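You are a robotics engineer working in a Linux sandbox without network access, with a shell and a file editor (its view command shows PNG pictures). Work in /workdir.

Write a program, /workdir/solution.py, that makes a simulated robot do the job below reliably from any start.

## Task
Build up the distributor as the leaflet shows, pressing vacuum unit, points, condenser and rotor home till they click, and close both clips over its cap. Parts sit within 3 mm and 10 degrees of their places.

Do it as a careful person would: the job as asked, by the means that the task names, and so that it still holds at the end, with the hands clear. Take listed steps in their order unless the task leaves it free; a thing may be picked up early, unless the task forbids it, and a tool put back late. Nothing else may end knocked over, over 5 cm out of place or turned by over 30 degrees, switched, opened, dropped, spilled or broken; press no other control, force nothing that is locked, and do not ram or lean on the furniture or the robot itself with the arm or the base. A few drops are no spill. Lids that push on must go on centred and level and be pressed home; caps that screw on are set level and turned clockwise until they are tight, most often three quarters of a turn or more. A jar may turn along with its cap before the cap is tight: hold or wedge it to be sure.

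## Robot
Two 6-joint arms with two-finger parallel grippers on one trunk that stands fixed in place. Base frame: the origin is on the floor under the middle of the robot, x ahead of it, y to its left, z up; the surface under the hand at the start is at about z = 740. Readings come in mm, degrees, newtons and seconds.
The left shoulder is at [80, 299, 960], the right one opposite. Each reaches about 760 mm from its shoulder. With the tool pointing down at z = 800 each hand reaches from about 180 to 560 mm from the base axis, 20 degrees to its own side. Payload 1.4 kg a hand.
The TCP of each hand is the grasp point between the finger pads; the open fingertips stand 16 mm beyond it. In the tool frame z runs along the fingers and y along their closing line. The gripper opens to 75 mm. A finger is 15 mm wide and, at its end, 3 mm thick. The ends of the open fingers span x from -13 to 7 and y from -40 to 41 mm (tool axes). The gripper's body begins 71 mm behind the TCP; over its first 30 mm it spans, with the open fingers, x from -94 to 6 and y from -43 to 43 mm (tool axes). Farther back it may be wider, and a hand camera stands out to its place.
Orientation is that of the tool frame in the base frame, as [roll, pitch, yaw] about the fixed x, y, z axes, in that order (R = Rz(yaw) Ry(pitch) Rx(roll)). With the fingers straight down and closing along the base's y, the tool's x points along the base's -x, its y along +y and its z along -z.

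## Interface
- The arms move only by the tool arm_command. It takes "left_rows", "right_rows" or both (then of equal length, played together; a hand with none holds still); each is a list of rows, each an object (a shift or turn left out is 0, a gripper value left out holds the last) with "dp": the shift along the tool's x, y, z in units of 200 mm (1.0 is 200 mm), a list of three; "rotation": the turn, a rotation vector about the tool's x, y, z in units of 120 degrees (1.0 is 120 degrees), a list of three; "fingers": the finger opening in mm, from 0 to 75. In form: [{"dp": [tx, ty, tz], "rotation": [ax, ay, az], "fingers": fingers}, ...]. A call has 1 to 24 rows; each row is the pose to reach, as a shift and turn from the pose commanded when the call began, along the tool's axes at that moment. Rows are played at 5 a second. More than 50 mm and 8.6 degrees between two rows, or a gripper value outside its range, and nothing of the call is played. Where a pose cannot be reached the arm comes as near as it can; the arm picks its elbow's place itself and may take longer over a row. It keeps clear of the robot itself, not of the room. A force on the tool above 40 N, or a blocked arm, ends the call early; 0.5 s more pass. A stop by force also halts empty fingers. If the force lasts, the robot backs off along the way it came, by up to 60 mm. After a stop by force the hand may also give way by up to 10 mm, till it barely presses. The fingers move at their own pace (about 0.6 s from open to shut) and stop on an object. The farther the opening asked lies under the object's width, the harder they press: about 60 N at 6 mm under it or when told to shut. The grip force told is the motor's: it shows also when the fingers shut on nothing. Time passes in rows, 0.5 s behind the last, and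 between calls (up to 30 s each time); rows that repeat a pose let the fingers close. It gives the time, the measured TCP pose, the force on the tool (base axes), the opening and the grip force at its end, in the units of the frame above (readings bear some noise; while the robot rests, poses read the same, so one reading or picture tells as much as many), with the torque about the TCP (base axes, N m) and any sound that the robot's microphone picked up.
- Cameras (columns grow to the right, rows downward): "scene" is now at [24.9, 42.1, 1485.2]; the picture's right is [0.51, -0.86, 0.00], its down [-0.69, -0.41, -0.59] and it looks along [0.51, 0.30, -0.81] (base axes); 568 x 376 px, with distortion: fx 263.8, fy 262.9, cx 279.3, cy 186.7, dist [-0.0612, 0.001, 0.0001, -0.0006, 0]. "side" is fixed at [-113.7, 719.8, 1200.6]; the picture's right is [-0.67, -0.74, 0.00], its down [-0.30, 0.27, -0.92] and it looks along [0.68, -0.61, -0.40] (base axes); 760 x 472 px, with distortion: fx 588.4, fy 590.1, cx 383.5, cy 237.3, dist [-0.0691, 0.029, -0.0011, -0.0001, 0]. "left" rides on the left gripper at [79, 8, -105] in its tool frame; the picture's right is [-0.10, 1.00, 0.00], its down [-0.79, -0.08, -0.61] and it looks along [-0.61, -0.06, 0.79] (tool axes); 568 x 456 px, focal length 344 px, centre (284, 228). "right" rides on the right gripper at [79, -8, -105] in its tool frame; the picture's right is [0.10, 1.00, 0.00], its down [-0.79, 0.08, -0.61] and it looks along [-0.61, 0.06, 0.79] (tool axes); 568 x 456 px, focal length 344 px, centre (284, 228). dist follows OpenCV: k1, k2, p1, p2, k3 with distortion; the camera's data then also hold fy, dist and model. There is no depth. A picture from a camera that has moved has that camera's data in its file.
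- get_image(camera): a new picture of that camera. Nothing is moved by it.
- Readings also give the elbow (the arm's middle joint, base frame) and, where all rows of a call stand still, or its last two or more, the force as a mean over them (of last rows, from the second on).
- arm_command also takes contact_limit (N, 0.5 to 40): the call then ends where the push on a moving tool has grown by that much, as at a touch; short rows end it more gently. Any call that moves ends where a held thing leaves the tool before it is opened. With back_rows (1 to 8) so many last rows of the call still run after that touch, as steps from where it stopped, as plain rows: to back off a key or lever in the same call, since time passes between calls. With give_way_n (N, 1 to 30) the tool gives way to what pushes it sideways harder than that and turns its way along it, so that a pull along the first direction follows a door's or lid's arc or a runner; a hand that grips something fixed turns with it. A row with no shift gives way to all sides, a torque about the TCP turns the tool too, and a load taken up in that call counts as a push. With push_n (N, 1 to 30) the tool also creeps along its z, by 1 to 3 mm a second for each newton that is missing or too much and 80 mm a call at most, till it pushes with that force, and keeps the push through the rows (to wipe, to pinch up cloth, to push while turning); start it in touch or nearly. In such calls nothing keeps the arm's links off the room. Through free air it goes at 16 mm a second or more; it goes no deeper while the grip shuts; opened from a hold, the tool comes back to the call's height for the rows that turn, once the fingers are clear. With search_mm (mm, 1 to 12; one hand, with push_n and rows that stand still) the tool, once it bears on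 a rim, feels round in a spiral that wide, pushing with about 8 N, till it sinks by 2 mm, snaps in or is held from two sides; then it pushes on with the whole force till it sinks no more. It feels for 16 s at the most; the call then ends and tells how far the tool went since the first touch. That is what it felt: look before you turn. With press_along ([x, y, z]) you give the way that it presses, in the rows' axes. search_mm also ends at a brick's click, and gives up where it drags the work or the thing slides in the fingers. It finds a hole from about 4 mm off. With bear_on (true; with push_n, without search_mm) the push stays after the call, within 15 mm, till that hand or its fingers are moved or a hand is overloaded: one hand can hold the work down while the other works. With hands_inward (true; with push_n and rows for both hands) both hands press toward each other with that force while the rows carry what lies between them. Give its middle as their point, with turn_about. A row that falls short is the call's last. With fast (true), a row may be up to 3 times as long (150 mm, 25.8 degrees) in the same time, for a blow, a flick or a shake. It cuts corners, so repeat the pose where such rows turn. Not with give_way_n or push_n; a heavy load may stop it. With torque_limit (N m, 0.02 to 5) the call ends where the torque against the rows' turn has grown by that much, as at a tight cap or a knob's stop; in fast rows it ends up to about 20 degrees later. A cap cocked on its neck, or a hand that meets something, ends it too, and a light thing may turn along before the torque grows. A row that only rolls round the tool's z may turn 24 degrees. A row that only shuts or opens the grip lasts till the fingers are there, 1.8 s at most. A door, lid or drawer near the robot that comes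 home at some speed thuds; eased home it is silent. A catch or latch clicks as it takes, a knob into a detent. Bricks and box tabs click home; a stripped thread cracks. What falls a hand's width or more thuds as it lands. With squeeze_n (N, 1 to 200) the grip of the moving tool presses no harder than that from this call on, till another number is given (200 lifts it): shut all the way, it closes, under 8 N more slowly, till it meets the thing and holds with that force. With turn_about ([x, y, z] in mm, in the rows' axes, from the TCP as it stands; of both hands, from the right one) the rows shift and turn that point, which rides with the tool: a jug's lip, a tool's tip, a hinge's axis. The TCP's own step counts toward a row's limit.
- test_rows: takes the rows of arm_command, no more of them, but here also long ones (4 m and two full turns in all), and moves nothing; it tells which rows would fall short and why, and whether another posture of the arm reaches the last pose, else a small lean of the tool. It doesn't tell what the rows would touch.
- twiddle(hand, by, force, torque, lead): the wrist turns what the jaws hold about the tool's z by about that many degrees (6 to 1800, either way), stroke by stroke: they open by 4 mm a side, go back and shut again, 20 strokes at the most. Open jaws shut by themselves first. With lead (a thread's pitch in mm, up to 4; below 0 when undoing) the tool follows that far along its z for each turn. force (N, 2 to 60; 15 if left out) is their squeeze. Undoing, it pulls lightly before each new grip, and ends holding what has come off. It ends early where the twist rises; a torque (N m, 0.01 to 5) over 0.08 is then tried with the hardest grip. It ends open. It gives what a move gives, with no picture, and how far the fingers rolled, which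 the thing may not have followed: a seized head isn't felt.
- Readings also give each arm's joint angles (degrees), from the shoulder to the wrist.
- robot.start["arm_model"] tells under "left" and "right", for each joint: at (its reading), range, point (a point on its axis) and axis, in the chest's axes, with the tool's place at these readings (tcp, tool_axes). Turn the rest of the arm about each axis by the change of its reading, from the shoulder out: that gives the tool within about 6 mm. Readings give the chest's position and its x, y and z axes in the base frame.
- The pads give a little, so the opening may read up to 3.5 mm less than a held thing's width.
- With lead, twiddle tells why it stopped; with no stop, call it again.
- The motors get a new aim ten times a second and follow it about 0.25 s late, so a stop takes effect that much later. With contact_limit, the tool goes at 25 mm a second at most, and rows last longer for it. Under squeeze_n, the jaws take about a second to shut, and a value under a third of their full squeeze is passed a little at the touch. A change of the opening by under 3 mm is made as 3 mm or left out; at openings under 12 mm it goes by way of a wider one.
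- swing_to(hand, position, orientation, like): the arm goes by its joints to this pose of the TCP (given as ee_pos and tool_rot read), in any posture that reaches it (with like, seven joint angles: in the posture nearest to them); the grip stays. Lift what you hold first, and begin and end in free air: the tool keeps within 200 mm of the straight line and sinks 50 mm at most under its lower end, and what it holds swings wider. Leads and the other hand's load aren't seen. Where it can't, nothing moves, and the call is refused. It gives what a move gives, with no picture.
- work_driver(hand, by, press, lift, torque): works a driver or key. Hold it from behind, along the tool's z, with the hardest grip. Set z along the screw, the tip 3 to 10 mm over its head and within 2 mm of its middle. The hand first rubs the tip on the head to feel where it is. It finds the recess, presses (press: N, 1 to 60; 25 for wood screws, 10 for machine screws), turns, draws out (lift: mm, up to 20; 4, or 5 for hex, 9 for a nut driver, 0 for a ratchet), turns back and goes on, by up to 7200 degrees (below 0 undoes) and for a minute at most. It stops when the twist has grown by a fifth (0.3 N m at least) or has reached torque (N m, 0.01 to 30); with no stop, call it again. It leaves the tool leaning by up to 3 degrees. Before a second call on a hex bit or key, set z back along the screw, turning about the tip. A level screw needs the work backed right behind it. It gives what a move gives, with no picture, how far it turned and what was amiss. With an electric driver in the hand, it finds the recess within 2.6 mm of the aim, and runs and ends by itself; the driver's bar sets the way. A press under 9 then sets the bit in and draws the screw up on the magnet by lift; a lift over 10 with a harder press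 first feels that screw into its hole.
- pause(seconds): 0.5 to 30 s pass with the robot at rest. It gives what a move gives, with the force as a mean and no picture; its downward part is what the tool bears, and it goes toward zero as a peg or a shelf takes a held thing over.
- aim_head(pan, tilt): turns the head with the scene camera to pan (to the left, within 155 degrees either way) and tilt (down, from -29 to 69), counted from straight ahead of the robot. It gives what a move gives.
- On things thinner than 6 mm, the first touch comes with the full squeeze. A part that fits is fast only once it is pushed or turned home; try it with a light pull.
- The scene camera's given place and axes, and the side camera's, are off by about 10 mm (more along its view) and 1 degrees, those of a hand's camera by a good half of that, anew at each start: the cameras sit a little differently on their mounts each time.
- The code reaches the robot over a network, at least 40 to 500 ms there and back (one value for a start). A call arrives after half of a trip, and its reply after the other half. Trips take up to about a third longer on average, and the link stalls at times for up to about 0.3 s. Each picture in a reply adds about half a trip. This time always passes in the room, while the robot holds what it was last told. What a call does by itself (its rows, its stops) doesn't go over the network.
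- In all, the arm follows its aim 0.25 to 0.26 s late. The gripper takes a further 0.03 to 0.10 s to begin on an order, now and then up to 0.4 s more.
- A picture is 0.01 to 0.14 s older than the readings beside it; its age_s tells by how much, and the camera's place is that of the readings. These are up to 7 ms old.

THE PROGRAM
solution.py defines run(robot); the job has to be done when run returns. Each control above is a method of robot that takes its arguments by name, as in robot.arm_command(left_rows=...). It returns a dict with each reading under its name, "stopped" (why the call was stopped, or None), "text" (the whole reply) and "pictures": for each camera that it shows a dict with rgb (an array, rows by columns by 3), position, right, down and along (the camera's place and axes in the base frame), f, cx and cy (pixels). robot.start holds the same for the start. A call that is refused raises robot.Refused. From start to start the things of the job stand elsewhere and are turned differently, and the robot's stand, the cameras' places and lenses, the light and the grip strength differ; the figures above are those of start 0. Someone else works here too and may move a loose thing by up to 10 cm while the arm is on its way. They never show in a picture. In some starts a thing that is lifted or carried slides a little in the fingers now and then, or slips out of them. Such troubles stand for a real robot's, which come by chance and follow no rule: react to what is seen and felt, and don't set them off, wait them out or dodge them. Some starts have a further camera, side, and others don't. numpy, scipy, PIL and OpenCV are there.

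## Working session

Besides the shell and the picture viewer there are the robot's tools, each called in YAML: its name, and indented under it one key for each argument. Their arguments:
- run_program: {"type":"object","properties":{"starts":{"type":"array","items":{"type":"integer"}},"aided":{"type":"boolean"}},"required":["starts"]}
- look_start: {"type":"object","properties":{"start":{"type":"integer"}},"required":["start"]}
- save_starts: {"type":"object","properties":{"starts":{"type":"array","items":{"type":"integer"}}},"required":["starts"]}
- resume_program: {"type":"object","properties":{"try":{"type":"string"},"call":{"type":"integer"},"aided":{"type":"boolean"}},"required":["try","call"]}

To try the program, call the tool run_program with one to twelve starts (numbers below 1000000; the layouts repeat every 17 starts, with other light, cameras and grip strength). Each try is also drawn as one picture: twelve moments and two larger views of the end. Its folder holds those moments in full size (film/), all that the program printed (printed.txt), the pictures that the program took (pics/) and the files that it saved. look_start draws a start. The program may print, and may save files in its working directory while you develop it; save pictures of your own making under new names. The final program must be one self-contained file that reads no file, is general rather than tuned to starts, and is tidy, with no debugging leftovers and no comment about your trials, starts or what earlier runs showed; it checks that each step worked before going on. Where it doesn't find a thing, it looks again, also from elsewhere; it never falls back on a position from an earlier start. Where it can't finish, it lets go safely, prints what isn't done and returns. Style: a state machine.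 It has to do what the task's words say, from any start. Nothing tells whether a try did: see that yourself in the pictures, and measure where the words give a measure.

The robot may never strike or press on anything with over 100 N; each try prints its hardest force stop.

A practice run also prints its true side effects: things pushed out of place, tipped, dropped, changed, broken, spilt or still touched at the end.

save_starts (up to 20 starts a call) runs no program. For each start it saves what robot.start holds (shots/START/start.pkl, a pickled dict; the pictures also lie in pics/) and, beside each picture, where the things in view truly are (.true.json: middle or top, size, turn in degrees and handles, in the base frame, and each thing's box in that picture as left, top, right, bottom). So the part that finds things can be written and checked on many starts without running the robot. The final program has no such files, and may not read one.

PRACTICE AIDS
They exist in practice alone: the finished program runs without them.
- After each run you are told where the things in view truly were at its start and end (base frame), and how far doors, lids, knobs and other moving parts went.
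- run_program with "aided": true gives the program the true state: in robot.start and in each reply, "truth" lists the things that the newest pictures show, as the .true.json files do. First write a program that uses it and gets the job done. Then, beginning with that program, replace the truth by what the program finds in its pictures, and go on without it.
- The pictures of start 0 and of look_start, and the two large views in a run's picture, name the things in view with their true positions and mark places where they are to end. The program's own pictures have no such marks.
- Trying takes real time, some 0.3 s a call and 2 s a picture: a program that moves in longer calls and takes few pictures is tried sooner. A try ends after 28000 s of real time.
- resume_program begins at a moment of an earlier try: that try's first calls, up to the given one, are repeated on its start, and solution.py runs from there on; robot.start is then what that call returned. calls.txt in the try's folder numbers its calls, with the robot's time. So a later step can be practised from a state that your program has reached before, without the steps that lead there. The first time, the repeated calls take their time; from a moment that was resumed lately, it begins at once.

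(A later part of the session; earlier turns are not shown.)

```bash
cd /workdir && cat src/e_world.py src/g_crew.py
```

```text
# ----------------------------------------------------------------------------------------------
# The map: where things are and how the arms err, adjusted to everything seen so far
# ----------------------------------------------------------------------------------------------

VIEW_NOISE = np.array([0.35, 0.35, 0.35, 0.1, 0.1, 0.1])
FIT_NOISE = np.array([0.1, 0.1, 0.1, 0.15, 0.15, 0.15])
MOUNT_SPREAD = np.array([5, 5, 5, 0.6, 0.6, 0.6])
SLIP_SPREAD = np.array([4, 0.7, 4, 4, 12, 6])
SNUG_SPREAD = np.array([0.4, 0.4, 0.2, 0.25, 0.25, 2.5])
ASKEW_SPREAD = np.array([2, 2, 3, 3, 3, 6])
CLIP_SPREAD = np.array([0.4, 0.4, 0.4, 2, 0.5, 0.5])
LEDGES = (8, 80, 108)
GRID_PACE = 3.0
GRID = np.stack(np.meshgrid(np.arange(150, 850, GRID_PACE), np.arange(-720, 720, GRID_PACE), [TABLE]), axis=-1)[:, :, 0]


def doubt_about(frame, point, spread):
    """The covariance of a frame's step from spreads along and about the base's axes at a point."""
    turn = adjoint(inv(frame) @ pose(at=point)) * spread
    return turn @ turn.T


def off_bench(kind, frame):
    return carry(frame - kind.lying_near(frame), kind.mesh.middle)[2] > 4


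def resting_doubt(kind, frame, place, turn):
    """The covariance of a thing that lies somewhere near a frame, on the bench or on other things."""
    height, tilt = (6, 10) if off_bench(kind, frame) else (0.2, 0.15) if kind.axis is None else (2, 5)
    doubt = doubt_about(frame, carry(frame, kind.mesh.middle), [place, place, height, tilt, tilt, turn])
    doubt[5, 5] += {SHAFT: 15, WEIGHT: 4, ROTOR: 4}.get(kind, 0) ** 2
    return doubt


def best_of(fits):
    return max((fit for fit in fits if fit and fit.convincing), key=lambda fit: fit.score, default=None)


class Thing:
    """A thing at one place. Once it is moved, a new one stands for it."""

    def __init__(self, kind, frame, doubt=None):
        self.kind, self.frame = kind, frame
        self.anchor(np.eye(6) if doubt is None else doubt)

    def anchor(self, doubt):
        self.prior, self.doubt = self.frame, doubt

    @property
    def middle(self):
        return carry(self.frame, self.kind.mesh.middle)

    @property
    def aloft(self):
        return off_bench(self.kind, self.frame)


def near_place(kind, place, spread):
    return Thing(kind, place, doubt_about(place, place[:3, 3], spread))


class View:
    """A picture by an arm's camera, and the things that were measured in it."""

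    def __init__(self, arm, picture):
        self.arm, self.picture, self.sightings, self.noise = arm, picture, [], np.zeros(6)
        joints = arm.joints
        taken = nominal_joints(arm.side, picture.frame @ inv(nominal_mount(arm.side)))
        self.joints = joints if taken is None or np.abs(taken - joints).max() > 0.5 else (joints + taken + arm.slack) / 2
        self.hand, self.cover = hand_mesh(arm.opening), None

    @property
    def camera(self):
        return self.arm.tool_at(self.joints) @ self.arm.mount @ step_pose(self.noise)

    def shows(self, points):
        """The pixels of points, and whether they are uncovered and near enough to be made out."""
        seen = carry(inv(self.camera), points)
        pixels = self.picture.project(seen)
        near = (seen[..., 2] > 50) & (np.linalg.norm(seen, axis=-1) < 560)
        return pixels, near & self.picture.holds(pixels) & (sample(self.cover, pixels) == 0)


class World:
    def __init__(self, arms):
        self.arms, self.things, self.marks, self.views = arms, [], [], []
        self.mounts = {arm: [] for arm in arms}
        self.covariance = np.diag(np.tile(ERRORS_SPREAD, 2) ** 2)

    def find(self, kind):
        return [thing for thing in self.things if thing.kind is kind]

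    def columns(self, item):
        if item in self.arms:
            return 21 * self.arms.index(item) + np.arange(21)
        return 42 + 6 * self.marks.index(item) + np.arange(6)

    def adjust(self, rounds=1):
        """Improves the arms' errors and the places of the things by least squares."""
        for _ in range(rounds):
            size = 42 + 6 * len(self.marks)
            normal, pull, solved = np.zeros((size, size)), np.zeros(size), []
            for arm in self.arms:
                columns = self.columns(arm)
                normal[columns, columns] = 1 / ERRORS_SPREAD ** 2
                pull[columns] = (ERRORS_MEAN - arm.errors) / ERRORS_SPREAD ** 2
            for mark in self.marks:
                columns, trust = self.columns(mark), np.linalg.inv(mark.doubt)
                normal[np.ix_(columns, columns)] = trust
                pull[columns] = -trust @ step_between(mark.prior, mark.frame)
            for view in self.views:
                columns, slopes, miss, noise = self.equations(view)
                trust = np.linalg.inv(np.eye(len(miss)) + noise @ noise.T)
                if view is not self.views[-1]:
                    trust /= 1 + miss @ trust @ miss / (6 * len(miss))
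                normal[np.ix_(columns, columns)] += slopes.T @ trust @ slopes
                pull[columns] += slopes.T @ trust @ miss
                solved = columns, slopes, miss, noise.T @ trust
            self.covariance = np.linalg.inv(normal)
            step = self.covariance @ pull
            for arm in self.arms:
                arm.errors = arm.errors + step[self.columns(arm)]
            for mark in self.marks:
                mark.frame = mark.frame @ step_pose(step[self.columns(mark)])
            columns, slopes, miss, gain = solved
            self.views[-1].noise = VIEW_NOISE * (gain @ (miss - slopes @ step[columns]))

    def equations(self, view):
        camera, by_errors = view.arm.camera_slopes(view.joints)
        count = len(view.sightings)
        columns, slopes = [self.columns(view.arm)], np.zeros((6 * count, 21 + 6 * count))
        miss, noise = np.zeros(6 * count), np.zeros((6 * count, 6))
        for index, (mark, seen, beyond, weight) in enumerate(view.sightings):
            rows, expected = slice(6 * index, 6 * index + 6), inv(camera) @ mark.frame
            by_camera = -weight @ adjoint(inv(expected))
            slopes[rows, :21], slopes[rows, 21 + 6 * index:27 + 6 * index] = by_camera @ by_errors, weight
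            miss[rows], noise[rows] = weight @ (step_between(expected, seen) + beyond), by_camera * VIEW_NOISE
            columns.append(self.columns(mark))
        return np.concatenate(columns), slopes, miss, noise

    def record(self, view, thing, fit):
        """Adds what a fit tells to the map."""
        if thing not in self.marks:
            self.marks.append(thing)
        if view not in self.views:
            self.views.append(view)
        grip = np.linalg.inv(np.linalg.inv(fit.grip + 1e-6 * np.eye(6)) + np.diag(FIT_NOISE ** 2))
        if thing.kind is VACUUM:
            grip[3], grip[:, 3] = 0, 0
        values, vectors = np.linalg.eigh(grip)
        view.sightings.append((thing, fit.frame, fit.held_back(), (vectors * np.sqrt(np.maximum(values, 0))).T))
        self.adjust(3 if len(self.views) < 14 else 1)
        if view is self.views[-1]:
            view.arm.tweak = view.arm.mount @ step_pose(view.noise) @ inv(view.arm.mount)

    def slopes_to(self, arm, joints, thing):
        """How the pose that a camera sees of a thing changes with each unknown of the map."""
        camera, by_errors = arm.camera_slopes(joints)
        slopes = np.zeros((6, len(self.covariance)))
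        slopes[:, self.columns(arm)] = -adjoint(inv(thing.frame) @ camera) @ by_errors
        if thing in self.marks:
            slopes[:, self.columns(thing)] = np.eye(6)
        return slopes

    def doubt(self, view, thing):
        """The covariance of a thing's pose as the view's camera has it."""
        slopes = self.slopes_to(view.arm, view.joints, thing)
        noise = adjoint(inv(thing.frame) @ view.camera) * VIEW_NOISE
        return slopes @ self.covariance @ slopes.T + noise @ noise.T + (0 if thing in self.marks else thing.doubt)

    def screens(self, view, kind, frame, leave_out=None):
        """The hand and the things that may cover a thing in the view or stand behind it."""
        back = inv(view.camera)
        line = carry(back @ frame, kind.mesh.middle)
        bodies = [(view.hand, inv(view.arm.mount))]
        if view.arm.load not in (None, leave_out):
            bodies.append((view.arm.load.kind.mesh, inv(view.arm.mount) @ view.arm.load.frame))
        for other in self.things:
            middle = carry(back, other.middle)
            apart = angle_between(line, middle) * DEG
            if other is not leave_out and apart < 1.1 * (kind.mesh.radius / norm(line)
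                                                         + other.kind.mesh.radius / norm(middle)):
                bodies.append((other.kind.mesh, back @ other.frame))
        return bodies

    def fit(self, view, thing):
        """A fit of the thing that starts where the view ought to show it, or None if it cannot."""
        frame = inv(view.camera) @ thing.frame
        middle = carry(frame, thing.kind.mesh.middle)
        margin = 0.6 * thing.kind.mesh.radius * view.picture.focal / max(middle[2], 1)
        if middle[2] < 50 or not view.picture.holds(view.picture.project(middle), -margin):
            return None
        return Fit(view.picture, thing.kind.mesh, frame, 2 * self.doubt(view, thing),
                   self.screens(view, thing.kind, thing.frame, thing))

    def measure(self, view, thing):
        """The fit of a thing that a view shows about where it ought to be, or None."""
        fit = self.fit(view, thing)
        return fit if fit and fit.slide().shown >= 0.12 and fit.settle().plausible else None

    def track(self, view, thing):
        """Measures a known thing in a view and tells whether it was seen there."""
        fit = self.measure(view, thing)
        if fit:
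            self.record(view, thing, fit)
        return fit is not None

    def hides(self, view, thing):
        """Whether the view ought to show next to nothing of a thing."""
        fit = self.fit(view, thing)
        return fit is None or Painting(view.picture, fit.mesh, fit.frame, fit.others).shown < 0.25

    def track_seated(self, view, old, place):
        """Replaces a thing by what a view shows of it, if anything: snug in its place or clearly askew."""
        self.things.remove(old)
        things = [near_place(old.kind, place, spread) for spread in (SNUG_SPREAD, ASKEW_SPREAD)]
        snug, askew = (self.measure(view, thing) for thing in things)
        thing, fit = (things[1], askew) if askew and (not snug or askew.beats(snug)) else (things[0], snug)
        self.things.append(thing if fit else old)
        if fit:
            self.record(view, thing, fit)
        return self.things[-1]

    def track_load(self, view, *guesses):
        """Measures how the load sits in the fingers, or has slipped there, and tells whether it was seen."""
        arm, load = view.arm, view.arm.load
        back, others = inv(arm.mount), self.screens(view, load.kind, arm.tool @ load.frame, load)
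        fit = Fit(view.picture, load.kind.mesh, back @ load.prior, load.doubt, others)
        fit.frame = back @ load.frame
        wide, down = doubt_about(load.frame, np.zeros(3), SLIP_SPREAD), unit(-arm.tool[2, :3] * [1, 0, 1])
        if fit.settle().score < 0.75:
            guesses += tuple(shift(*(way * down)) @ load.frame for way in (7, 14, 21) if way < load.kind.mesh.radius / 2)
        slipped = max((Fit(view.picture, load.kind.mesh, back @ frame, wide, others).slide().settle()
                       for frame in (load.frame, *guesses)), key=lambda other: (other.beats(fit), other.score))
        fit = slipped if slipped.beats(fit) else fit
        if fit.plausible:
            load.frame = arm.mount @ fit.frame
            if fit is slipped:
                load.anchor(load.doubt + wide / 4)
        return fit.plausible

    def find_again(self, view, old):
        """Replaces a thing by what a view shows of it at its place or nearby, if anything."""
        if old.aloft and self.track(view, old):
            return old
        kind = old.kind
        self.things.remove(old)
        same = not old.aloft and self.fit(view, Thing(kind, old.frame, resting_doubt(kind, old.frame, 3, 5)))
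        same = same and same.slide().settle()
        fits = [self.identify(view, kind, old.middle, kind.rests)]
        if not best_of([same] + fits):
            self.cover(view)
            near = np.linalg.norm(GRID - old.middle, axis=2) < 140
            fits += [self.identify(view, kind, point, kind.rests) for point in self.spots(view, kind, near)]
        best = best_of(fits + (self.perched(view, kind) if old.aloft else []))
        if same and same.plausible and (best is None or same.score > best.score - 0.04):
            best = same
        return best and self.add(view, kind, best)

    def orient(self, view, cap):
        """Replaces the cap by one that is turned as its lugs show, or returns None if they are not clear."""
        frame, supports = inv(view.camera) @ cap.frame, []
        others = [(BARE_CAP, frame)] + self.screens(view, CAP, cap.frame, cap)
        for turn in (0, 60, 120):
            outline = Outline(view.picture, LUGS, frame @ pose(rz(turn)), others, 1.5)
            if len(outline.pixels) < 8:
                return None
            _, trust = match_edges(*edge_peaks(view.picture, outline, 3), np.zeros(len(outline.pixels)), 1)
            supports.append(trust @ outline.length / (outline.length.sum() + 10))
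        if max(supports) < max(0.3, np.median(supports) + 0.17):
            return None
        frame = cap.frame @ pose(rz(60 * np.argmax(supports)))
        self.things.remove(cap)
        self.things.append(Thing(CAP, frame, resting_doubt(CAP, frame, 2, 2)))
        return self.things[-1]

    def measure_mount(self, view):
        """Learns how the camera sits on the hand from where it shows the fingers."""
        arm, found = view.arm, self.mounts[view.arm]
        nominal = nominal_mount(arm.side)
        turn = adjoint(nominal) * MOUNT_SPREAD
        fit = FingerFit(view.picture, view.hand, inv(nominal), turn @ turn.T).slide().settle()
        if fit.support > 0.4:
            found.append(step_between(nominal, inv(fit.frame)))
            arm.mount = nominal @ step_pose(np.median(found, axis=0))

    def cover(self, view):
        """Marks what the hand and the known things take up in a view."""
        back, picture = inv(view.camera), view.picture
        cover = np.zeros(picture.size[::-1], np.uint8)
        for mesh, frame in [(view.hand, inv(view.arm.mount))] + [(t.kind.mesh, back @ t.frame) for t in self.things]:
            corners = carry(frame, mesh.points)[mesh.faces]
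            for triangle in np.rint(picture.project(corners[corners[:, :, 2].min(axis=1) > 5])).astype(np.int32):
                cv2.fillConvexPoly(cover, triangle, 1)
        view.cover = cv2.dilate(cover, np.ones((5, 5), np.uint8))

    def place_leaflet(self, views):
        """Finds the leaflet behind the housing by the rim of its paper."""
        self.things = [thing for thing in self.things if thing.kind is not LEAFLET]
        rim = [((0, y, 0), (0, 0, 1)) for y in np.linspace(-200, 200, 21)]
        rim += [((0, 210 * side, z), (0, -side, 0)) for z in np.linspace(10, 130, 8) for side in (-1, 1)]
        points = np.array([np.add(point, np.multiply(inward, step)) for step in (5, -5) for point, inward in rim])
        signs, housing = np.repeat([1, -1], len(rim)), self.find(HOUSING)[0].frame
        shifts = np.array([(x, y, 0) for x in range(90, 230, 4) for y in range(-100, 101, 5)]) @ housing[:3, :3].T
        frames = [housing @ pose(rz(turn)) for turn in np.arange(-9, 9.1, 1.5)]
        scores = np.zeros((len(frames), len(shifts)))
        for view in views:
            self.cover(view)
            for score, frame in zip(scores, frames):
                pixels, free = view.shows(carry(frame, points @ ry(27).T) + shifts[:, None])
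                paper = np.maximum(view.picture.evidence(pixels, PAPER), 0) * free
                score += paper @ signs
        turn, place = np.unravel_index(scores.argmax(), scores.shape)
        self.things.append(Thing(LEAFLET, shift(*shifts[place]) @ frames[turn]))

    @staticmethod
    def peaks(points, hints, kind):
        """The points of the grid round which the hints at a kind of thing are densest, best first."""
        size = kind.mesh.radius / GRID_PACE
        hints = cv2.GaussianBlur(np.maximum(hints, 0).astype(np.float32), (0, 0), 0.45 * size)
        peaks = (hints == cv2.dilate(hints, np.ones((2 * int(size) + 1,) * 2, np.uint8))) & (hints > 0.12)
        return points[peaks][np.argsort(-hints[peaks])][:4]

    def spots(self, view, kind, region):
        """The points in a region of the bare bench where the colours hint at a kind of thing."""
        points = GRID + carry(kind.rests[0], kind.mesh.middle)
        pixels, free = view.shows(points)
        return self.peaks(points, view.picture.evidence(pixels, kind.key) * (free & region), kind)

    def perched(self, view, kind):
        """The fits of a thing that has fallen onto the housing, where the colours suit it better than what is known."""
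        def doubted(pixels):
            return -picture.evidence(pixels, np.maximum(scenery.material[scenery.hit(pixels)[0]], BENCH))

        def sound(fit):
            painting = Painting(picture, fit.mesh, fit.frame, fit.others)
            gains = picture.evidence(painting.pixels, painting.materials) + doubted(painting.pixels)
            return (gains @ painting.own > 0.08 * painting.own.sum()
                    and points_gap(self.things, carry(view.camera @ fit.frame, kind.cloud), 9) < 5)

        housing, picture, fits = self.find(HOUSING)[0], view.picture, []
        scenery = Scenery(picture, self.screens(view, HOUSING, housing.frame))
        near, hints = np.linalg.norm(GRID - housing.frame[:3, 3], axis=2) < 100, np.zeros(GRID.shape[:2])
        for level in LEDGES:
            points = GRID + carry(kind.rests[0], kind.mesh.middle) + level * UP
            pixels = picture.project(carry(inv(view.camera), points[near]))
            own = picture.evidence(pixels[:, None], np.unique(kind.mesh.material)).max(axis=1)
            hints[near] = own + np.minimum(doubted(pixels), 0)
            fits += [self.identify(view, kind, spot, kind.rests, level) for spot in self.peaks(points, hints, kind)]
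        return [fit for fit in fits if fit and sound(fit)]

    def identify(self, view, kind, spot, rests, level=0):
        """The best fit of a kind of thing that lies at a spot in one of these ways, or None."""
        tries, eye = [], view.camera[:3, 3]
        if any(np.all(np.abs(carry(inv(housing.frame), spot)[:2]) < (48, 62)) for housing in self.find(HOUSING)):
            level = max(level, LEDGES[0])
        for rest in rests:
            height = carry(rest, kind.mesh.middle)[2] + TABLE + level
            x, y, _ = spot + (eye - spot) * (height - spot[2]) / (eye[2] - spot[2])
            for turn in range(0, kind.period if rest[2, 2] > 0.99 else 360, 120 if kind in (PLATE, CAP) else 22):
                frame = pose(rz(turn), (x, y, TABLE + level)) @ rest
                fit = self.fit(view, Thing(kind, frame, resting_doubt(kind, frame, 0.15 * kind.mesh.radius + 3, 10)))
                if fit and fit.slide().colour > 0.2 and fit.shown > 0.3:
                    tries.append(fit)
        if not tries:
            return None
        tries = [fit.settle((3, 2, 1.3)) for fit in sorted(tries, key=lambda fit: -fit.colour)[:4]]
        fit = max(tries, key=lambda fit: fit.score).settle((1.1, 0.8)).best_turn(kind.alike)
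        backward = kind is HOUSING and (view.camera @ fit.frame)[:2, 0] @ spot[:2] < 0
        return fit.turned(180) if backward else fit

    def add(self, view, kind, fit):
        """Puts a thing that was found into the map."""
        frame = view.camera @ fit.frame
        frame = frame if off_bench(kind, frame) else kind.lying_near(frame)
        self.things.append(Thing(kind, frame, resting_doubt(kind, frame, 30, 20)))
        self.record(view, self.things[-1], fit)
        return self.things[-1]
# ----------------------------------------------------------------------------------------------
# Moving about and looking
# ----------------------------------------------------------------------------------------------

LOOSE = [CAP, PLATE, SHAFT, VACUUM, ROTOR, BLOCK, POINTS, WEIGHT, WEIGHT, CONDENSER]


def clip_frame(housing, side, angle):
    return housing @ pose(rz(90 - 90 * side)) @ pose(rx(-angle), CLIP_PIVOT)


class Crew:
    """The two arms, of which one works while the other is parked, and what they know of the bench."""

    def __init__(self, robot):
        self.link = Link(robot)
        self.arms = [Arm(self.link, name) for name in ("left", "right")]
        self.world = World(self.arms)
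        self.floor, self.working, self.visited, self.clips = 130, None, [], {}

    @property
    def housing(self):
        return self.world.find(HOUSING)[0]

    @staticmethod
    def parking(arm):
        return nominal_joints(arm.side, pose(DOWN, (200, 420 * arm.side, 980)))

    def park(self):
        if self.working:
            self.travel(self.working, self.parking(self.working))
            # A stop of either arm moves the aims of both, so that of a parked arm cannot be trusted.
            self.working.aim_known, self.working = False, None

    def travel(self, arm, goal, opening=None):
        """Takes an arm to joint angles on a route clear of everything known."""
        if self.working is not arm:
            self.park()
        self.working = arm
        paths = (route(self.world.things, arm, goal, self.floor, care) for care in (1, 0.6, 0.3, 0.1))
        path = goal is not None and next(filter(None, paths), None)
        if not path:
            raise Setback(f"the {arm.name} arm finds no route")
        arm.tweak = np.eye(4)
        if not arm.aim_known:
            arm.go(path[:1])
            with contextlib.suppress(Setback):
                arm.swing(path[0])
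        arm.go(path)
        if opening is not None and abs(arm.opening - opening) > 2:
            arm.set_fingers(opening)

    @staticmethod
    def rise(arm, height):
        joints = raised(arm, arm.tool, height)
        if joints is not None:
            arm.go([joints])

    def look(self, arm):
        for old in self.world.views if not self.floor else []:
            old.picture = old.cover = None
        view = View(arm, self.link.picture(arm.name))
        if arm.load is None and len(self.world.mounts[arm]) < 5:
            self.world.measure_mount(view)
        return view

    def look_at(self, point, distance, arms=None, worth=None):
        """Looks at a point from a good place that has not been used for it before."""
        options = []
        for arm in arms or self.arms:
            for cost, joints in viewpoints(self.world.things, arm, point, distance, self.floor):
                repeats = sum(other is arm and np.abs(joints - seen).max() < 12 for other, seen in self.visited[-12:])
                cost += 2 * repeats + 0.5 * (arm is not self.working) + norm(point - arm.foot) / 200
                options.append((cost - (worth(arm, joints) if worth else 0), arm, joints))
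        for _, arm, joints in sorted(options, key=lambda option: option[0])[:6]:
            if arm is not self.working or route(self.world.things, arm, joints, self.floor):
                self.visited.append((arm, joints))
                self.travel(arm, joints)
                return self.look(arm)
        return None

    def sweep(self, interest, limit):
        """Yields views of the bench that go where the interest is greatest and use it up."""
        interest = interest.astype(np.float32)
        for _ in range(limit):
            smooth = cv2.GaussianBlur(interest, (0, 0), 40 / GRID_PACE)
            point = GRID[np.unravel_index(smooth.argmax(), smooth.shape)]
            interest *= 1 - 0.6 * (np.linalg.norm(GRID - point, axis=2) < 70)
            view = self.look_at(point, 350) or self.look_at(point, 430)
            if view:
                yield view
                interest *= 1 - 0.8 * self.shown(view)

    def shown(self, view):
        """The part of the grid that a view shows well."""
        self.world.cover(view)
        return cv2.erode(view.shows(GRID)[1].astype(np.uint8), np.ones((13, 13), np.uint8))

    def bench(self, depth=250):
        """The part of the grid that belongs to the job: round the housing and not under the leaflet."""
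        x, y, _ = np.moveaxis(carry(inv(self.housing.frame), GRID), -1, 0)
        behind, beside, _ = np.moveaxis(carry(inv(self.world.find(LEAFLET)[0].frame), GRID), -1, 0)
        return (np.abs(x) < depth) & (np.abs(y) < 470) & ((behind < 0) | (np.abs(beside) > 210))

    def spot(self, view, kinds, region, anyhow=False):
        """Adds the things of these kinds that a view shows in a region to the map."""
        for kind in kinds:
            self.world.cover(view)
            rests = kind.rests if anyhow or kind is SHAFT else kind.rests[:2 if kind is POINTS else 1]
            fit = best_of(self.world.identify(view, kind, point, rests) for point in self.world.spots(view, kind, region))
            if fit:
                self.world.add(view, kind, fit)

    def missing(self, kinds):
        return [kind for index, kind in enumerate(kinds) if kinds[:index].count(kind) >= len(self.world.find(kind))]

    def find_housing(self):
        ahead = (GRID[..., 0] > 320) & (np.linalg.norm(GRID[..., :2], axis=2) < 680)
        for view in self.sweep(ahead * np.exp(-(GRID[..., 1] / 400) ** 2) * (GRID[..., 0] < 560), 16):
            self.spot(view, [HOUSING], ahead)
            if self.world.find(HOUSING):
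                return view
        raise Setback("the housing was not found")

    def calibrate(self, arm):
        """Looks at the housing from the places that tell most about an arm's errors."""
        def worth(_, joints):
            slopes = self.world.slopes_to(arm, joints, self.housing) / VIEW_NOISE[:, None]
            return 0.5 * np.linalg.slogdet(np.eye(6) + slopes @ self.world.covariance @ slopes.T)[1]

        views = []
        for _ in range(7):
            view = (self.look_at(self.housing.middle, 250, [arm], worth)
                    or self.look_at(self.housing.middle, 400, [arm], worth))
            fit = view and self.world.fit(view, self.housing)
            fit = fit and fit.slide().settle().best_turn(HOUSING.alike)
            if fit and fit.plausible:
                self.world.record(view, self.housing, fit)
                views.append(view)
            if view is None or len(views) == 4:
                break
        return views

    def survey(self):
        """Finds the housing, learns the arms' errors by it, and finds the leaflet and the parts."""
        self.world, self.working = World(self.arms), None
        for arm in sorted(self.arms, key=lambda arm: -arm.side * arm.tool[1, 3]):
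            arm.swing(self.parking(arm))
            arm.aim_known = False
        views = [self.find_housing()]
        self.world.things.append(Thing(LEAFLET, self.housing.frame @ shift(110, 0, 0)))
        for arm in sorted(self.arms, key=lambda arm: arm is not self.working):
            views += self.calibrate(arm)
        self.housing.anchor(np.eye(6) * 0.02 ** 2)
        self.clips = {side: Thing(CLIP, clip_frame(self.housing.frame, side, CLIP_OPEN), np.diag(CLIP_SPREAD ** 2))
                      for side in (1, -1)}
        self.world.things += self.clips.values()
        self.world.place_leaflet(views)
        interest = self.bench().astype(float)
        for view in views:
            self.spot(view, self.missing(LOOSE), self.bench())
            interest *= 1 - 0.8 * self.shown(view)
        for count, view in enumerate(self.sweep(interest, 20)):
            views.append(view)
            self.study(view, self.missing(LOOSE), self.bench(), anyhow=count > 9)
            if not self.missing(LOOSE):
                break
        self.world.place_leaflet(views)
        self.floor = 0

    def study(self, view, kinds, region, anyhow):
        """Measures the large things that a view shows and looks for those that are missing."""
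        for kind in (HOUSING, CAP, PLATE):
            for thing in self.world.find(kind):
                self.world.track(view, thing)
        self.spot(view, kinds, region, anyhow)

    def clip_angle(self, view, side):
        """The angle at which a view shows a clip, or None where it is not made out."""
        clip, fits = self.clips[side], {}
        for angle in range(CLIP_OPEN, -1, -15):
            clip.frame = clip_frame(self.housing.frame, side, angle)
            fits[angle] = self.world.measure(view, clip)
        angle = max(filter(fits.get, fits), key=lambda angle: fits[angle].score, default=None)
        clip.frame = clip_frame(self.housing.frame, side, angle or 0)
        return angle
```

run_program:
  starts: [116,118,119,120,121,122,123,124]
  aided: true

```text
start 116: the program ran to its end; ended at 1157 s after 534 calls; force stops 0; side effects: none; picture: runs/054_start116/film.png
truly, at the start (base frame, mm): breaker plate middle [658.0, -102.0, 749.0], turned 12.0 degrees; distributor shaft middle [287.0, -315.0, 762.0], turned 87.0 degrees; advance weight middle [238.0, -456.0, 744.0], turned 16.0 degrees; advance weight middle [336.0, -708.0, 744.0], turned 58.0 degrees; distributor cap middle [356.0, -520.0, 790.0], turned 125.0 degrees; vacuum unit middle [438.0, -144.0, 763.0], turned -126.0 degrees; breaker points middle [416.0, -64.0, 747.0], turned 172.0 degrees; condenser middle [542.0, -173.0, 748.0], turned -67.0 degrees; rotor middle [565.0, -247.0, 749.0], turned -54.0 degrees; right spring clip middle [429.0, -367.0, 812.0], turned to 75.0 degrees (shut 0.0, open 75.0); left spring clip middle [544.0, -252.0, 812.0], turned to 75.0 degrees (shut 0.0, open 75.0)
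truly, at the end (base frame, mm): breaker plate middle [484.0, -307.0, 823.0], turned -135.0 degrees; distributor shaft middle [487.0, -310.0, 821.0], turned -132.0 degrees; advance weight middle [485.0, -328.0, 850.0], turned -137.0 degrees; advance weight middle [488.0, -292.0, 851.0], turned 47.0 degrees; distributor cap middle [486.0, -310.0, 868.0], turned 45.0 degrees; vacuum unit middle [443.0, -266.0, 794.0], turned -135.0 degrees; breaker points middle [505.0, -291.0, 826.0], turned -135.0 degrees; condenser middle [468.0, -328.0, 826.0], turned -135.0 degrees; rotor middle [480.0, -316.0, 867.0], turned -133.0 degrees; right spring clip middle [447.0, -350.0, 832.0], turned to 0.0 degrees (shut 0.0, open 75.0); left spring clip middle [526.0, -270.0, 832.0], turned to 0.0 degrees (shut 0.0, open 75.0); brass thrust washer middle [-26.0, -660.0, 744.0], turned -135.0 degrees
truly, parts that move: right spring clip turns from 0 (shut) to 75 (open) degrees: 75 at the start, -0 to 75 on the way, 0 at the end; left spring clip turns from 0 (shut) to 75 (open) degrees: 75 at the start, -0 to 75 on the way, 0 at the end; green gift box inner wall turns from 90 (shut) to 0 (open) degrees: -0 at the start, -0 to -0 on the way, -0 at the end; green gift box wall top turns from 90 (shut) to 0 (open) degrees: -0 at the start, -0 to -0 on the way, -0 at the end
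The distributor is built up and both clips are closed.
step 10 calls 534 pics 113 cpu 107

start 118: the program ran to its end; ended at 1122 s after 495 calls; force stops 0; side effects: none; picture: runs/054_start118/film.png
truly, at the start (base frame, mm): breaker plate middle [603.0, 518.0, 749.0], turned 104.0 degrees; distributor shaft middle [463.0, 11.0, 762.0], turned -94.0 degrees; advance weight middle [411.0, 104.0, 744.0], turned -4.0 degrees; advance weight middle [343.0, -40.0, 744.0], turned -26.0 degrees; distributor cap middle [558.0, -148.0, 790.0], turned -157.0 degrees; vacuum unit middle [375.0, 366.0, 763.0], turned -58.0 degrees; breaker points middle [458.0, 544.0, 747.0], turned 74.0 degrees; condenser middle [361.0, 441.0, 748.0], turned 54.0 degrees; rotor middle [331.0, 95.0, 749.0], turned 14.0 degrees; brass thrust washer middle [398.0, -435.0, 744.0], turned -90.0 degrees; zinc anode middle [398.0, -510.0, 747.0], turned -90.0 degrees; left spring clip middle [513.0, 256.0, 812.0], turned to 75.0 degrees (shut 0.0, open 75.0); new propeller middle [523.0, -500.0, 757.0], turned -90.0 degrees; right spring clip middle [513.0, 94.0, 812.0], turned to 75.0 degrees (shut 0.0, open 75.0); jerky middle [408.0, 730.0, 750.0], turned 0.0 degrees
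truly, at the end (base frame, mm): breaker plate middle [509.0, 175.0, 823.0], turned -90.0 degrees; distributor shaft middle [513.0, 175.0, 821.0], turned 95.0 degrees; advance weight middle [526.0, 161.0, 850.0], turned -88.0 degrees; advance weight middle [500.0, 187.0, 851.0], turned 93.0 degrees; distributor cap middle [513.0, 176.0, 868.0], turned 90.0 degrees; vacuum unit middle [451.0, 175.0, 794.0], turned -90.0 degrees; breaker points middle [513.0, 201.0, 826.0], turned -90.0 degrees; condenser middle [513.0, 149.0, 826.0], turned 90.0 degrees; rotor middle [513.0, 166.0, 867.0], turned -88.0 degrees; brass thrust washer middle [398.0, -435.0, 744.0], turned -90.0 degrees; zinc anode middle [398.0, -510.0, 747.0], turned -90.0 degrees; left spring clip middle [513.0, 231.0, 832.0], turned to 0.0 degrees (shut 0.0, open 75.0); new propeller middle [523.0, -500.0, 757.0], turned -90.0 degrees; jerky middle [408.0, 730.0, 750.0], turned 0.0 degrees
truly, parts that move: left spring clip turns from 0 (shut) to 75 (open) degrees: 75 at the start, -0 to 75 on the way, 0 at the end; right spring clip turns from 0 (shut) to 75 (open) degrees: 75 at the start, -0 to 75 on the way, -0 at the end; green gift box inner wall turns from 90 (shut) to 0 (open) degrees: -0 at the start, -0 to -0 on the way, -0 at the end; green gift box wall top turns from 90 (shut) to 0 (open) degrees: -0 at the start, -0 to -0 on the way, -0 at the end
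The distributor is built up and both clips are closed.
step 10 calls 495 pics 103 cpu 101

start 119: the program ran to its end; ended at 1305 s after 482 calls; force stops 0; side effects: none; picture: runs/054_start119/film.png
truly, at the start (base frame, mm): breaker plate middle [429.0, 418.0, 749.0], turned 0.0 degrees; distributor shaft middle [379.0, 137.0, 762.0], turned 63.0 degrees; advance weight middle [577.0, 300.0, 744.0], turned -10.0 degrees; advance weight middle [571.0, 90.0, 744.0], turned -10.0 degrees; distributor cap middle [418.0, -71.0, 790.0], turned -145.0 degrees; vacuum unit middle [373.0, 313.0, 763.0], turned -110.0 degrees; breaker points middle [519.0, 464.0, 747.0], turned 4.0 degrees; condenser middle [306.0, 320.0, 748.0], turned 35.0 degrees; rotor middle [441.0, 41.0, 749.0], turned 94.0 degrees; brass thrust washer middle [398.0, -435.0, 744.0], turned -90.0 degrees; zinc anode middle [398.0, -510.0, 747.0], turned -90.0 degrees; new propeller middle [523.0, -500.0, 757.0], turned -90.0 degrees; jerky middle [408.0, 730.0, 750.0], turned 0.0 degrees; right spring clip middle [513.0, 94.0, 812.0], turned to 75.0 degrees (shut 0.0, open 75.0)
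truly, at the end (base frame, mm): breaker plate middle [509.0, 175.0, 823.0], turned -90.0 degrees; distributor shaft middle [513.0, 175.0, 821.0], turned 92.0 degrees; advance weight middle [501.0, 188.0, 851.0], turned 89.0 degrees; advance weight middle [524.0, 162.0, 850.0], turned -86.0 degrees; distributor cap middle [513.0, 175.0, 868.0], turned 90.0 degrees; vacuum unit middle [451.0, 175.0, 794.0], turned -90.0 degrees; breaker points middle [513.0, 201.0, 826.0], turned -90.0 degrees; condenser middle [513.0, 149.0, 826.0], turned 90.0 degrees; rotor middle [513.0, 166.0, 867.0], turned -87.0 degrees; brass thrust washer middle [398.0, -435.0, 744.0], turned -90.0 degrees; zinc anode middle [398.0, -510.0, 747.0], turned -90.0 degrees; left spring clip middle [513.0, 231.0, 832.0], turned to -0.0 degrees (shut 0.0, open 75.0); new propeller middle [523.0, -500.0, 757.0], turned -90.0 degrees; jerky middle [408.0, 730.0, 750.0], turned 0.0 degrees
truly, parts that move: right spring clip turns from 0 (shut) to 75 (open) degrees: 75 at the start, -0 to 75 on the way, 0 at the end; left spring clip turns from 0 (shut) to 75 (open) degrees: 75 at the start, -0 to 75 on the way, -0 at the end; green gift box inner wall turns from 90 (shut) to 0 (open) degrees: -0 at the start, -0 to -0 on the way, -0 at the end
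Setback: the fingers do not get round the cap
The distributor is built up and both clips are closed.
step 10 calls 482 pics 99 cpu 140

start 120: the program ran to its end; ended at 1312 s after 591 calls; force stops 0; side effects: none; picture: runs/054_start120/film.png
truly, at the start (base frame, mm): breaker plate middle [619.0, 206.0, 749.0], turned -92.0 degrees; distributor shaft middle [433.0, 30.0, 762.0], turned -88.0 degrees; advance weight middle [599.0, 395.0, 744.0], turned -115.0 degrees; advance weight middle [544.0, 66.0, 744.0], turned 132.0 degrees; distributor cap middle [444.0, -189.0, 790.0], turned -174.0 degrees; vacuum unit middle [321.0, 315.0, 763.0], turned -98.0 degrees; breaker points middle [427.0, 166.0, 747.0], turned -8.0 degrees; condenser middle [465.0, 346.0, 748.0], turned -9.0 degrees; rotor middle [371.0, 137.0, 749.0], turned -162.0 degrees; left spring clip middle [513.0, 256.0, 812.0], turned to 75.0 degrees (shut 0.0, open 75.0); brass thrust washer middle [398.0, -435.0, 744.0], turned -90.0 degrees; zinc anode middle [398.0, -510.0, 747.0], turned -90.0 degrees; right spring clip middle [513.0, 94.0, 812.0], turned to 75.0 degrees (shut 0.0, open 75.0); new propeller middle [523.0, -500.0, 757.0], turned -90.0 degrees
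truly, at the end (base frame, mm): breaker plate middle [509.0, 175.0, 823.0], turned -89.0 degrees; distributor shaft middle [513.0, 175.0, 821.0], turned 92.0 degrees; advance weight middle [501.0, 188.0, 851.0], turned 88.0 degrees; advance weight middle [525.0, 161.0, 850.0], turned -89.0 degrees; distributor cap middle [513.0, 175.0, 868.0], turned 90.0 degrees; vacuum unit middle [451.0, 175.0, 794.0], turned -90.0 degrees; breaker points middle [513.0, 201.0, 826.0], turned -90.0 degrees; condenser middle [514.0, 149.0, 826.0], turned -90.0 degrees; rotor middle [513.0, 166.0, 867.0], turned -87.0 degrees; brass thrust washer middle [398.0, -435.0, 744.0], turned -90.0 degrees; zinc anode middle [398.0, -510.0, 747.0], turned -90.0 degrees; left spring clip middle [513.0, 231.0, 832.0], turned to -0.0 degrees (shut 0.0, open 75.0); new propeller middle [523.0, -500.0, 757.0], turned -90.0 degrees
truly, parts that move: left spring clip turns from 0 (shut) to 75 (open) degrees: 75 at the start, -0 to 75 on the way, -0 at the end; right spring clip turns from 0 (shut) to 75 (open) degrees: 75 at the start, -0 to 75 on the way, 0 at the end
The distributor is built up and both clips are closed.
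step 10 calls 591 pics 122 cpu 145

start 121: the program ran to its end; ended at 1077 s after 485 calls; force stops 0; side effects: none; picture: runs/054_start121/film.png
truly, at the start (base frame, mm): breaker plate middle [394.0, 172.0, 749.0], turned 64.0 degrees; distributor shaft middle [362.0, -277.0, 762.0], turned -99.0 degrees; advance weight middle [378.0, -79.0, 744.0], turned 79.0 degrees; advance weight middle [478.0, -227.0, 744.0], turned -37.0 degrees; distributor cap middle [402.0, -398.0, 790.0], turned -102.0 degrees; vacuum unit middle [335.0, 39.0, 763.0], turned -110.0 degrees; breaker points middle [565.0, -24.0, 747.0], turned -86.0 degrees; condenser middle [540.0, 64.0, 748.0], turned 83.0 degrees; rotor middle [317.0, -117.0, 749.0], turned -102.0 degrees; right spring clip middle [463.0, -156.0, 812.0], turned to 75.0 degrees (shut 0.0, open 75.0); left spring clip middle [463.0, 7.0, 812.0], turned to 75.0 degrees (shut 0.0, open 75.0)
truly, at the end (base frame, mm): breaker plate middle [459.0, -75.0, 823.0], turned -90.0 degrees; distributor shaft middle [463.0, -75.0, 821.0], turned 88.0 degrees; advance weight middle [452.0, -61.0, 851.0], turned 85.0 degrees; advance weight middle [474.0, -89.0, 850.0], turned -90.0 degrees; distributor cap middle [464.0, -74.0, 868.0], turned 90.0 degrees; vacuum unit middle [402.0, -75.0, 794.0], turned -90.0 degrees; breaker points middle [463.0, -49.0, 826.0], turned -91.0 degrees; condenser middle [463.0, -101.0, 826.0], turned 90.0 degrees; rotor middle [463.0, -84.0, 867.0], turned -89.0 degrees; jerky middle [358.0, 480.0, 750.0], turned 0.0 degrees; green gift box inner wall middle [423.0, 594.0, 741.0], turned to -0.0 degrees (shut 90.0, open 0.0); brass thrust washer middle [348.0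, -685.0, 744.0], turned -90.0 degrees; green gift box wall top middle [423.0, 623.0, 741.0], turned to -0.0 degrees (shut 90.0, open 0.0); smoked cheese middle [513.0, 480.0, 751.0], turned 0.0 degrees; green gift box front wall middle [423.0, 653.0, 741.0], turned to -0.0 degrees (shut 90.0, open 0.0); right spring clip middle [463.0, -131.0, 832.0], turned to 0.0 degrees (shut 0.0, open 75.0)
truly, parts that move: right spring clip turns from 0 (shut) to 75 (open) degrees: 75 at the start, -0 to 75 on the way, 0 at the end; left spring clip turns from 0 (shut) to 75 (open) degrees: 75 at the start, 0 to 75 on the way, 0 at the end; green gift box inner wall turns from 90 (shut) to 0 (open) degrees: -0 at the start, -0 to -0 on the way, -0 at the end; green gift box left front ear turns from 90 (shut) to 0 (open) degrees: -0 at the start, -0 to -0 on the way, -0 at the end; green gift box wall top turns from 90 (shut) to 0 (open) degrees: -0 at the start, -0 to -0 on the way, -0 at the end; green gift box front wall turns from 90 (shut) to 0 (open) degrees: -0 at the start, -0 to -0 on the way, -0 at the end; green gift box left side turns from 90 (shut) to 0 (open) degrees: -0 at the start, -0 to -0 on the way, -0 at the end
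Setback: the left arm cannot reach a pose
The distributor is built up and both clips are closed.
step 10 calls 485 pics 104 cpu 102

start 122: the program ran to its end; ended at 1607 s after 634 calls; force stops 0; side effects: none; picture: runs/054_start122/film.png
truly, at the start (base frame, mm): breaker plate middle [328.0, -244.0, 749.0], turned 73.0 degrees; distributor shaft middle [381.0, -463.0, 762.0], turned -88.0 degrees; advance weight middle [552.0, -394.0, 744.0], turned -153.0 degrees; advance weight middle [418.0, -291.0, 744.0], turned 76.0 degrees; distributor cap middle [221.0, -477.0, 790.0], turned -105.0 degrees; vacuum unit middle [496.0, -79.0, 763.0], turned -117.0 degrees; breaker points middle [724.0, -183.0, 747.0], turned -75.0 degrees; condenser middle [694.0, -261.0, 748.0], turned -20.0 degrees; rotor middle [276.0, -608.0, 749.0], turned -27.0 degrees; right spring clip middle [429.0, -367.0, 812.0], turned to 75.0 degrees (shut 0.0, open 75.0); left spring clip middle [544.0, -252.0, 812.0], turned to 75.0 degrees (shut 0.0, open 75.0); distributor leaflet middle [641.0, -517.0, 873.0], turned -135.0 degrees
truly, at the end (base frame, mm): breaker plate middle [484.0, -307.0, 823.0], turned -134.0 degrees; distributor shaft middle [486.0, -310.0, 821.0], turned 47.0 degrees; advance weight middle [488.0, -293.0, 851.0], turned 46.0 degrees; advance weight middle [486.0, -328.0, 850.0], turned -135.0 degrees; distributor cap middle [487.0, -309.0, 868.0], turned 45.0 degrees; vacuum unit middle [443.0, -266.0, 794.0], turned -135.0 degrees; breaker points middle [505.0, -291.0, 826.0], turned -134.0 degrees; condenser middle [468.0, -328.0, 826.0], turned 46.0 degrees; rotor middle [480.0, -316.0, 867.0], turned -135.0 degrees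; right spring clip middle [447.0, -350.0, 832.0], turned to 0.0 degrees (shut 0.0, open 75.0); left spring clip middle [526.0, -270.0, 832.0], turned to 0.0 degrees (shut 0.0, open 75.0); brass thrust washer middle [-26.0, -660.0, 744.0], turned -135.0 degrees
truly, parts that move: right spring clip turns from 0 (shut) to 75 (open) degrees: 75 at the start, -0 to 75 on the way, 0 at the end; left spring clip turns from 0 (shut) to 75 (open) degrees: 75 at the start, -0 to 75 on the way, 0 at the end; green gift box inner wall turns from 90 (shut) to 0 (open) degrees: -0 at the start, -0 to -0 on the way, -0 at the end
Setback: the right arm was stopped: out of reach
Setback: the right arm was stopped: out of reach
Setback: the right arm was stopped: stopped in row 6 (right hand): the held thing left the tool; the commanded pose is now the measured one
Setback: the fingers do not get round the weight
The distributor is built up and both clips are closed.
step 10 calls 634 pics 133 cpu 339

start 123: the program ran to its end; ended at 1159 s after 497 calls; force stops 0; side effects: none; picture: runs/054_start123/film.png
truly, at the start (base frame, mm): breaker plate middle [256.0, 61.0, 749.0], turned 56.0 degrees; distributor shaft middle [355.0, -79.0, 762.0], turned 32.0 degrees; advance weight middle [383.0, -300.0, 744.0], turned 70.0 degrees; advance weight middle [406.0, -226.0, 744.0], turned -147.0 degrees; distributor cap middle [649.0, -316.0, 790.0], turned 119.0 degrees; vacuum unit middle [395.0, 190.0, 763.0], turned -72.0 degrees; breaker points middle [419.0, 285.0, 747.0], turned 0.0 degrees; condenser middle [521.0, 124.0, 748.0], turned 48.0 degrees; rotor middle [343.0, 54.0, 749.0], turned -88.0 degrees; left spring clip middle [463.0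, 106.0, 812.0], turned to 75.0 degrees (shut 0.0, open 75.0); right spring clip middle [463.0, -56.0, 812.0], turned to 75.0 degrees (shut 0.0, open 75.0); distributor leaflet middle [682.0, 48.0, 873.0], turned -85.0 degrees
truly, at the end (base frame, mm): breaker plate middle [459.0, 25.0, 823.0], turned -89.0 degrees; distributor shaft middle [463.0, 25.0, 821.0], turned 90.0 degrees; advance weight middle [453.0, 38.0, 851.0], turned 93.0 degrees; advance weight middle [475.0, 11.0, 850.0], turned -92.0 degrees; distributor cap middle [462.0, 25.0, 868.0], turned -90.0 degrees; vacuum unit middle [401.0, 25.0, 794.0], turned -90.0 degrees; breaker points middle [462.0, 51.0, 826.0], turned -89.0 degrees; condenser middle [463.0, -1.0, 826.0], turned -89.0 degrees; rotor middle [463.0, 16.0, 867.0], turned -91.0 degrees; jerky middle [358.0, 580.0, 750.0], turned 0.0 degrees; brass thrust washer middle [348.0, -585.0, 744.0], turned -90.0 degrees; zinc anode middle [348.0, -660.0, 747.0], turned -90.0 degrees; smoked cheese middle [513.0, 580.0, 751.0], turned 0.0 degrees; green gift box inner wall middle [423.0, 694.0, 741.0], turned to -0.0 degrees (shut 90.0, open 0.0); new propeller middle [473.0, -650.0, 757.0], turned -90.0 degrees
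truly, parts that move: left spring clip turns from 0 (shut) to 75 (open) degrees: 75 at the start, -0 to 75 on the way, -0 at the end; right spring clip turns from 0 (shut) to 75 (open) degrees: 75 at the start, -0 to 75 on the way, 0 at the end; green gift box inner wall turns from 90 (shut) to 0 (open) degrees: -0 at the start, -0 to -0 on the way, -0 at the end; green gift box wall top turns from 90 (shut) to 0 (open) degrees: -0 at the start, -0 to -0 on the way, -0 at the end; green gift box left front ear turns from 90 (shut) to 0 (open) degrees: -0 at the start, -0 to -0 on the way, -0 at the end
The distributor is built up and both clips are closed.
step 10 calls 497 pics 104 cpu 103

start 124: the program ran to its end; ended at 1033 s after 412 calls; force stops 0; side effects: none; picture: runs/054_start124/film.png
truly, at the start (base frame, mm): breaker plate middle [452.0, 23.0, 749.0], turned 99.0 degrees; distributor shaft middle [502.0, 331.0, 762.0], turned 47.0 degrees; advance weight middle [311.0, 51.0, 744.0], turned -68.0 degrees; advance weight middle [465.0, -100.0, 744.0], turned -167.0 degrees; distributor cap middle [611.0, -120.0, 790.0], turned 76.0 degrees; vacuum unit middle [349.0, 314.0, 763.0], turned -86.0 degrees; breaker points middle [419.0, 244.0, 747.0], turned 126.0 degrees; condenser middle [407.0, 453.0, 748.0], turned 147.0 degrees; rotor middle [619.0, 120.0, 749.0], turned -78.0 degrees; left spring clip middle [513.0, 256.0, 812.0], turned to 75.0 degrees (shut 0.0, open 75.0); right spring clip middle [513.0, 94.0, 812.0], turned to 75.0 degrees (shut 0.0, open 75.0)
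truly, at the end (base frame, mm): breaker plate middle [358.0, 168.0, 749.0], turned 53.0 degrees; distributor shaft middle [502.0, 331.0, 762.0], turned 47.0 degrees; advance weight middle [311.0, 51.0, 744.0], turned -68.0 degrees; advance weight middle [465.0, -100.0, 744.0], turned -167.0 degrees; distributor cap middle [611.0, -120.0, 790.0], turned 76.0 degrees; vacuum unit middle [451.0, 175.0, 794.0], turned -90.0 degrees; breaker points middle [347.0, 142.0, 757.0], turned 80.0 degrees; condenser middle [407.0, 453.0, 748.0], turned 147.0 degrees; rotor middle [619.0, 120.0, 749.0], turned -78.0 degrees; brass thrust washer middle [398.0, -435.0, 744.0], turned -90.0 degrees; zinc anode middle [398.0, -510.0, 747.0], turned -90.0 degrees; left spring clip middle [513.0, 256.0, 812.0], turned to 75.0 degrees (shut 0.0, open 75.0); new propeller middle [523.0, -500.0, 757.0], turned -90.0 degrees
truly, parts that move: left spring clip turns from 0 (shut) to 75 (open) degrees: 75 at the start, 75 to 75 on the way, 75 at the end; right spring clip turns from 0 (shut) to 75 (open) degrees: 75 at the start, 75 to 75 on the way, 75 at the end
Setback: the fingers did not close on the points as they should
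Setback: the fingers did not close on the points as they should
Setback: the fingers did not close on the points as they should
Setback: the fingers did not close on the points as they should
Setback: the fingers did not close on the points as they should
Setback: the fingers did not close on the points as they should
Setback: the fingers did not close on the points as they should
Setback: the points does not click
Not done: points, condenser, shaft, weight, weight, rotor, cap, clip, clip
step 2 calls 412 pics 85 cpu 100
```

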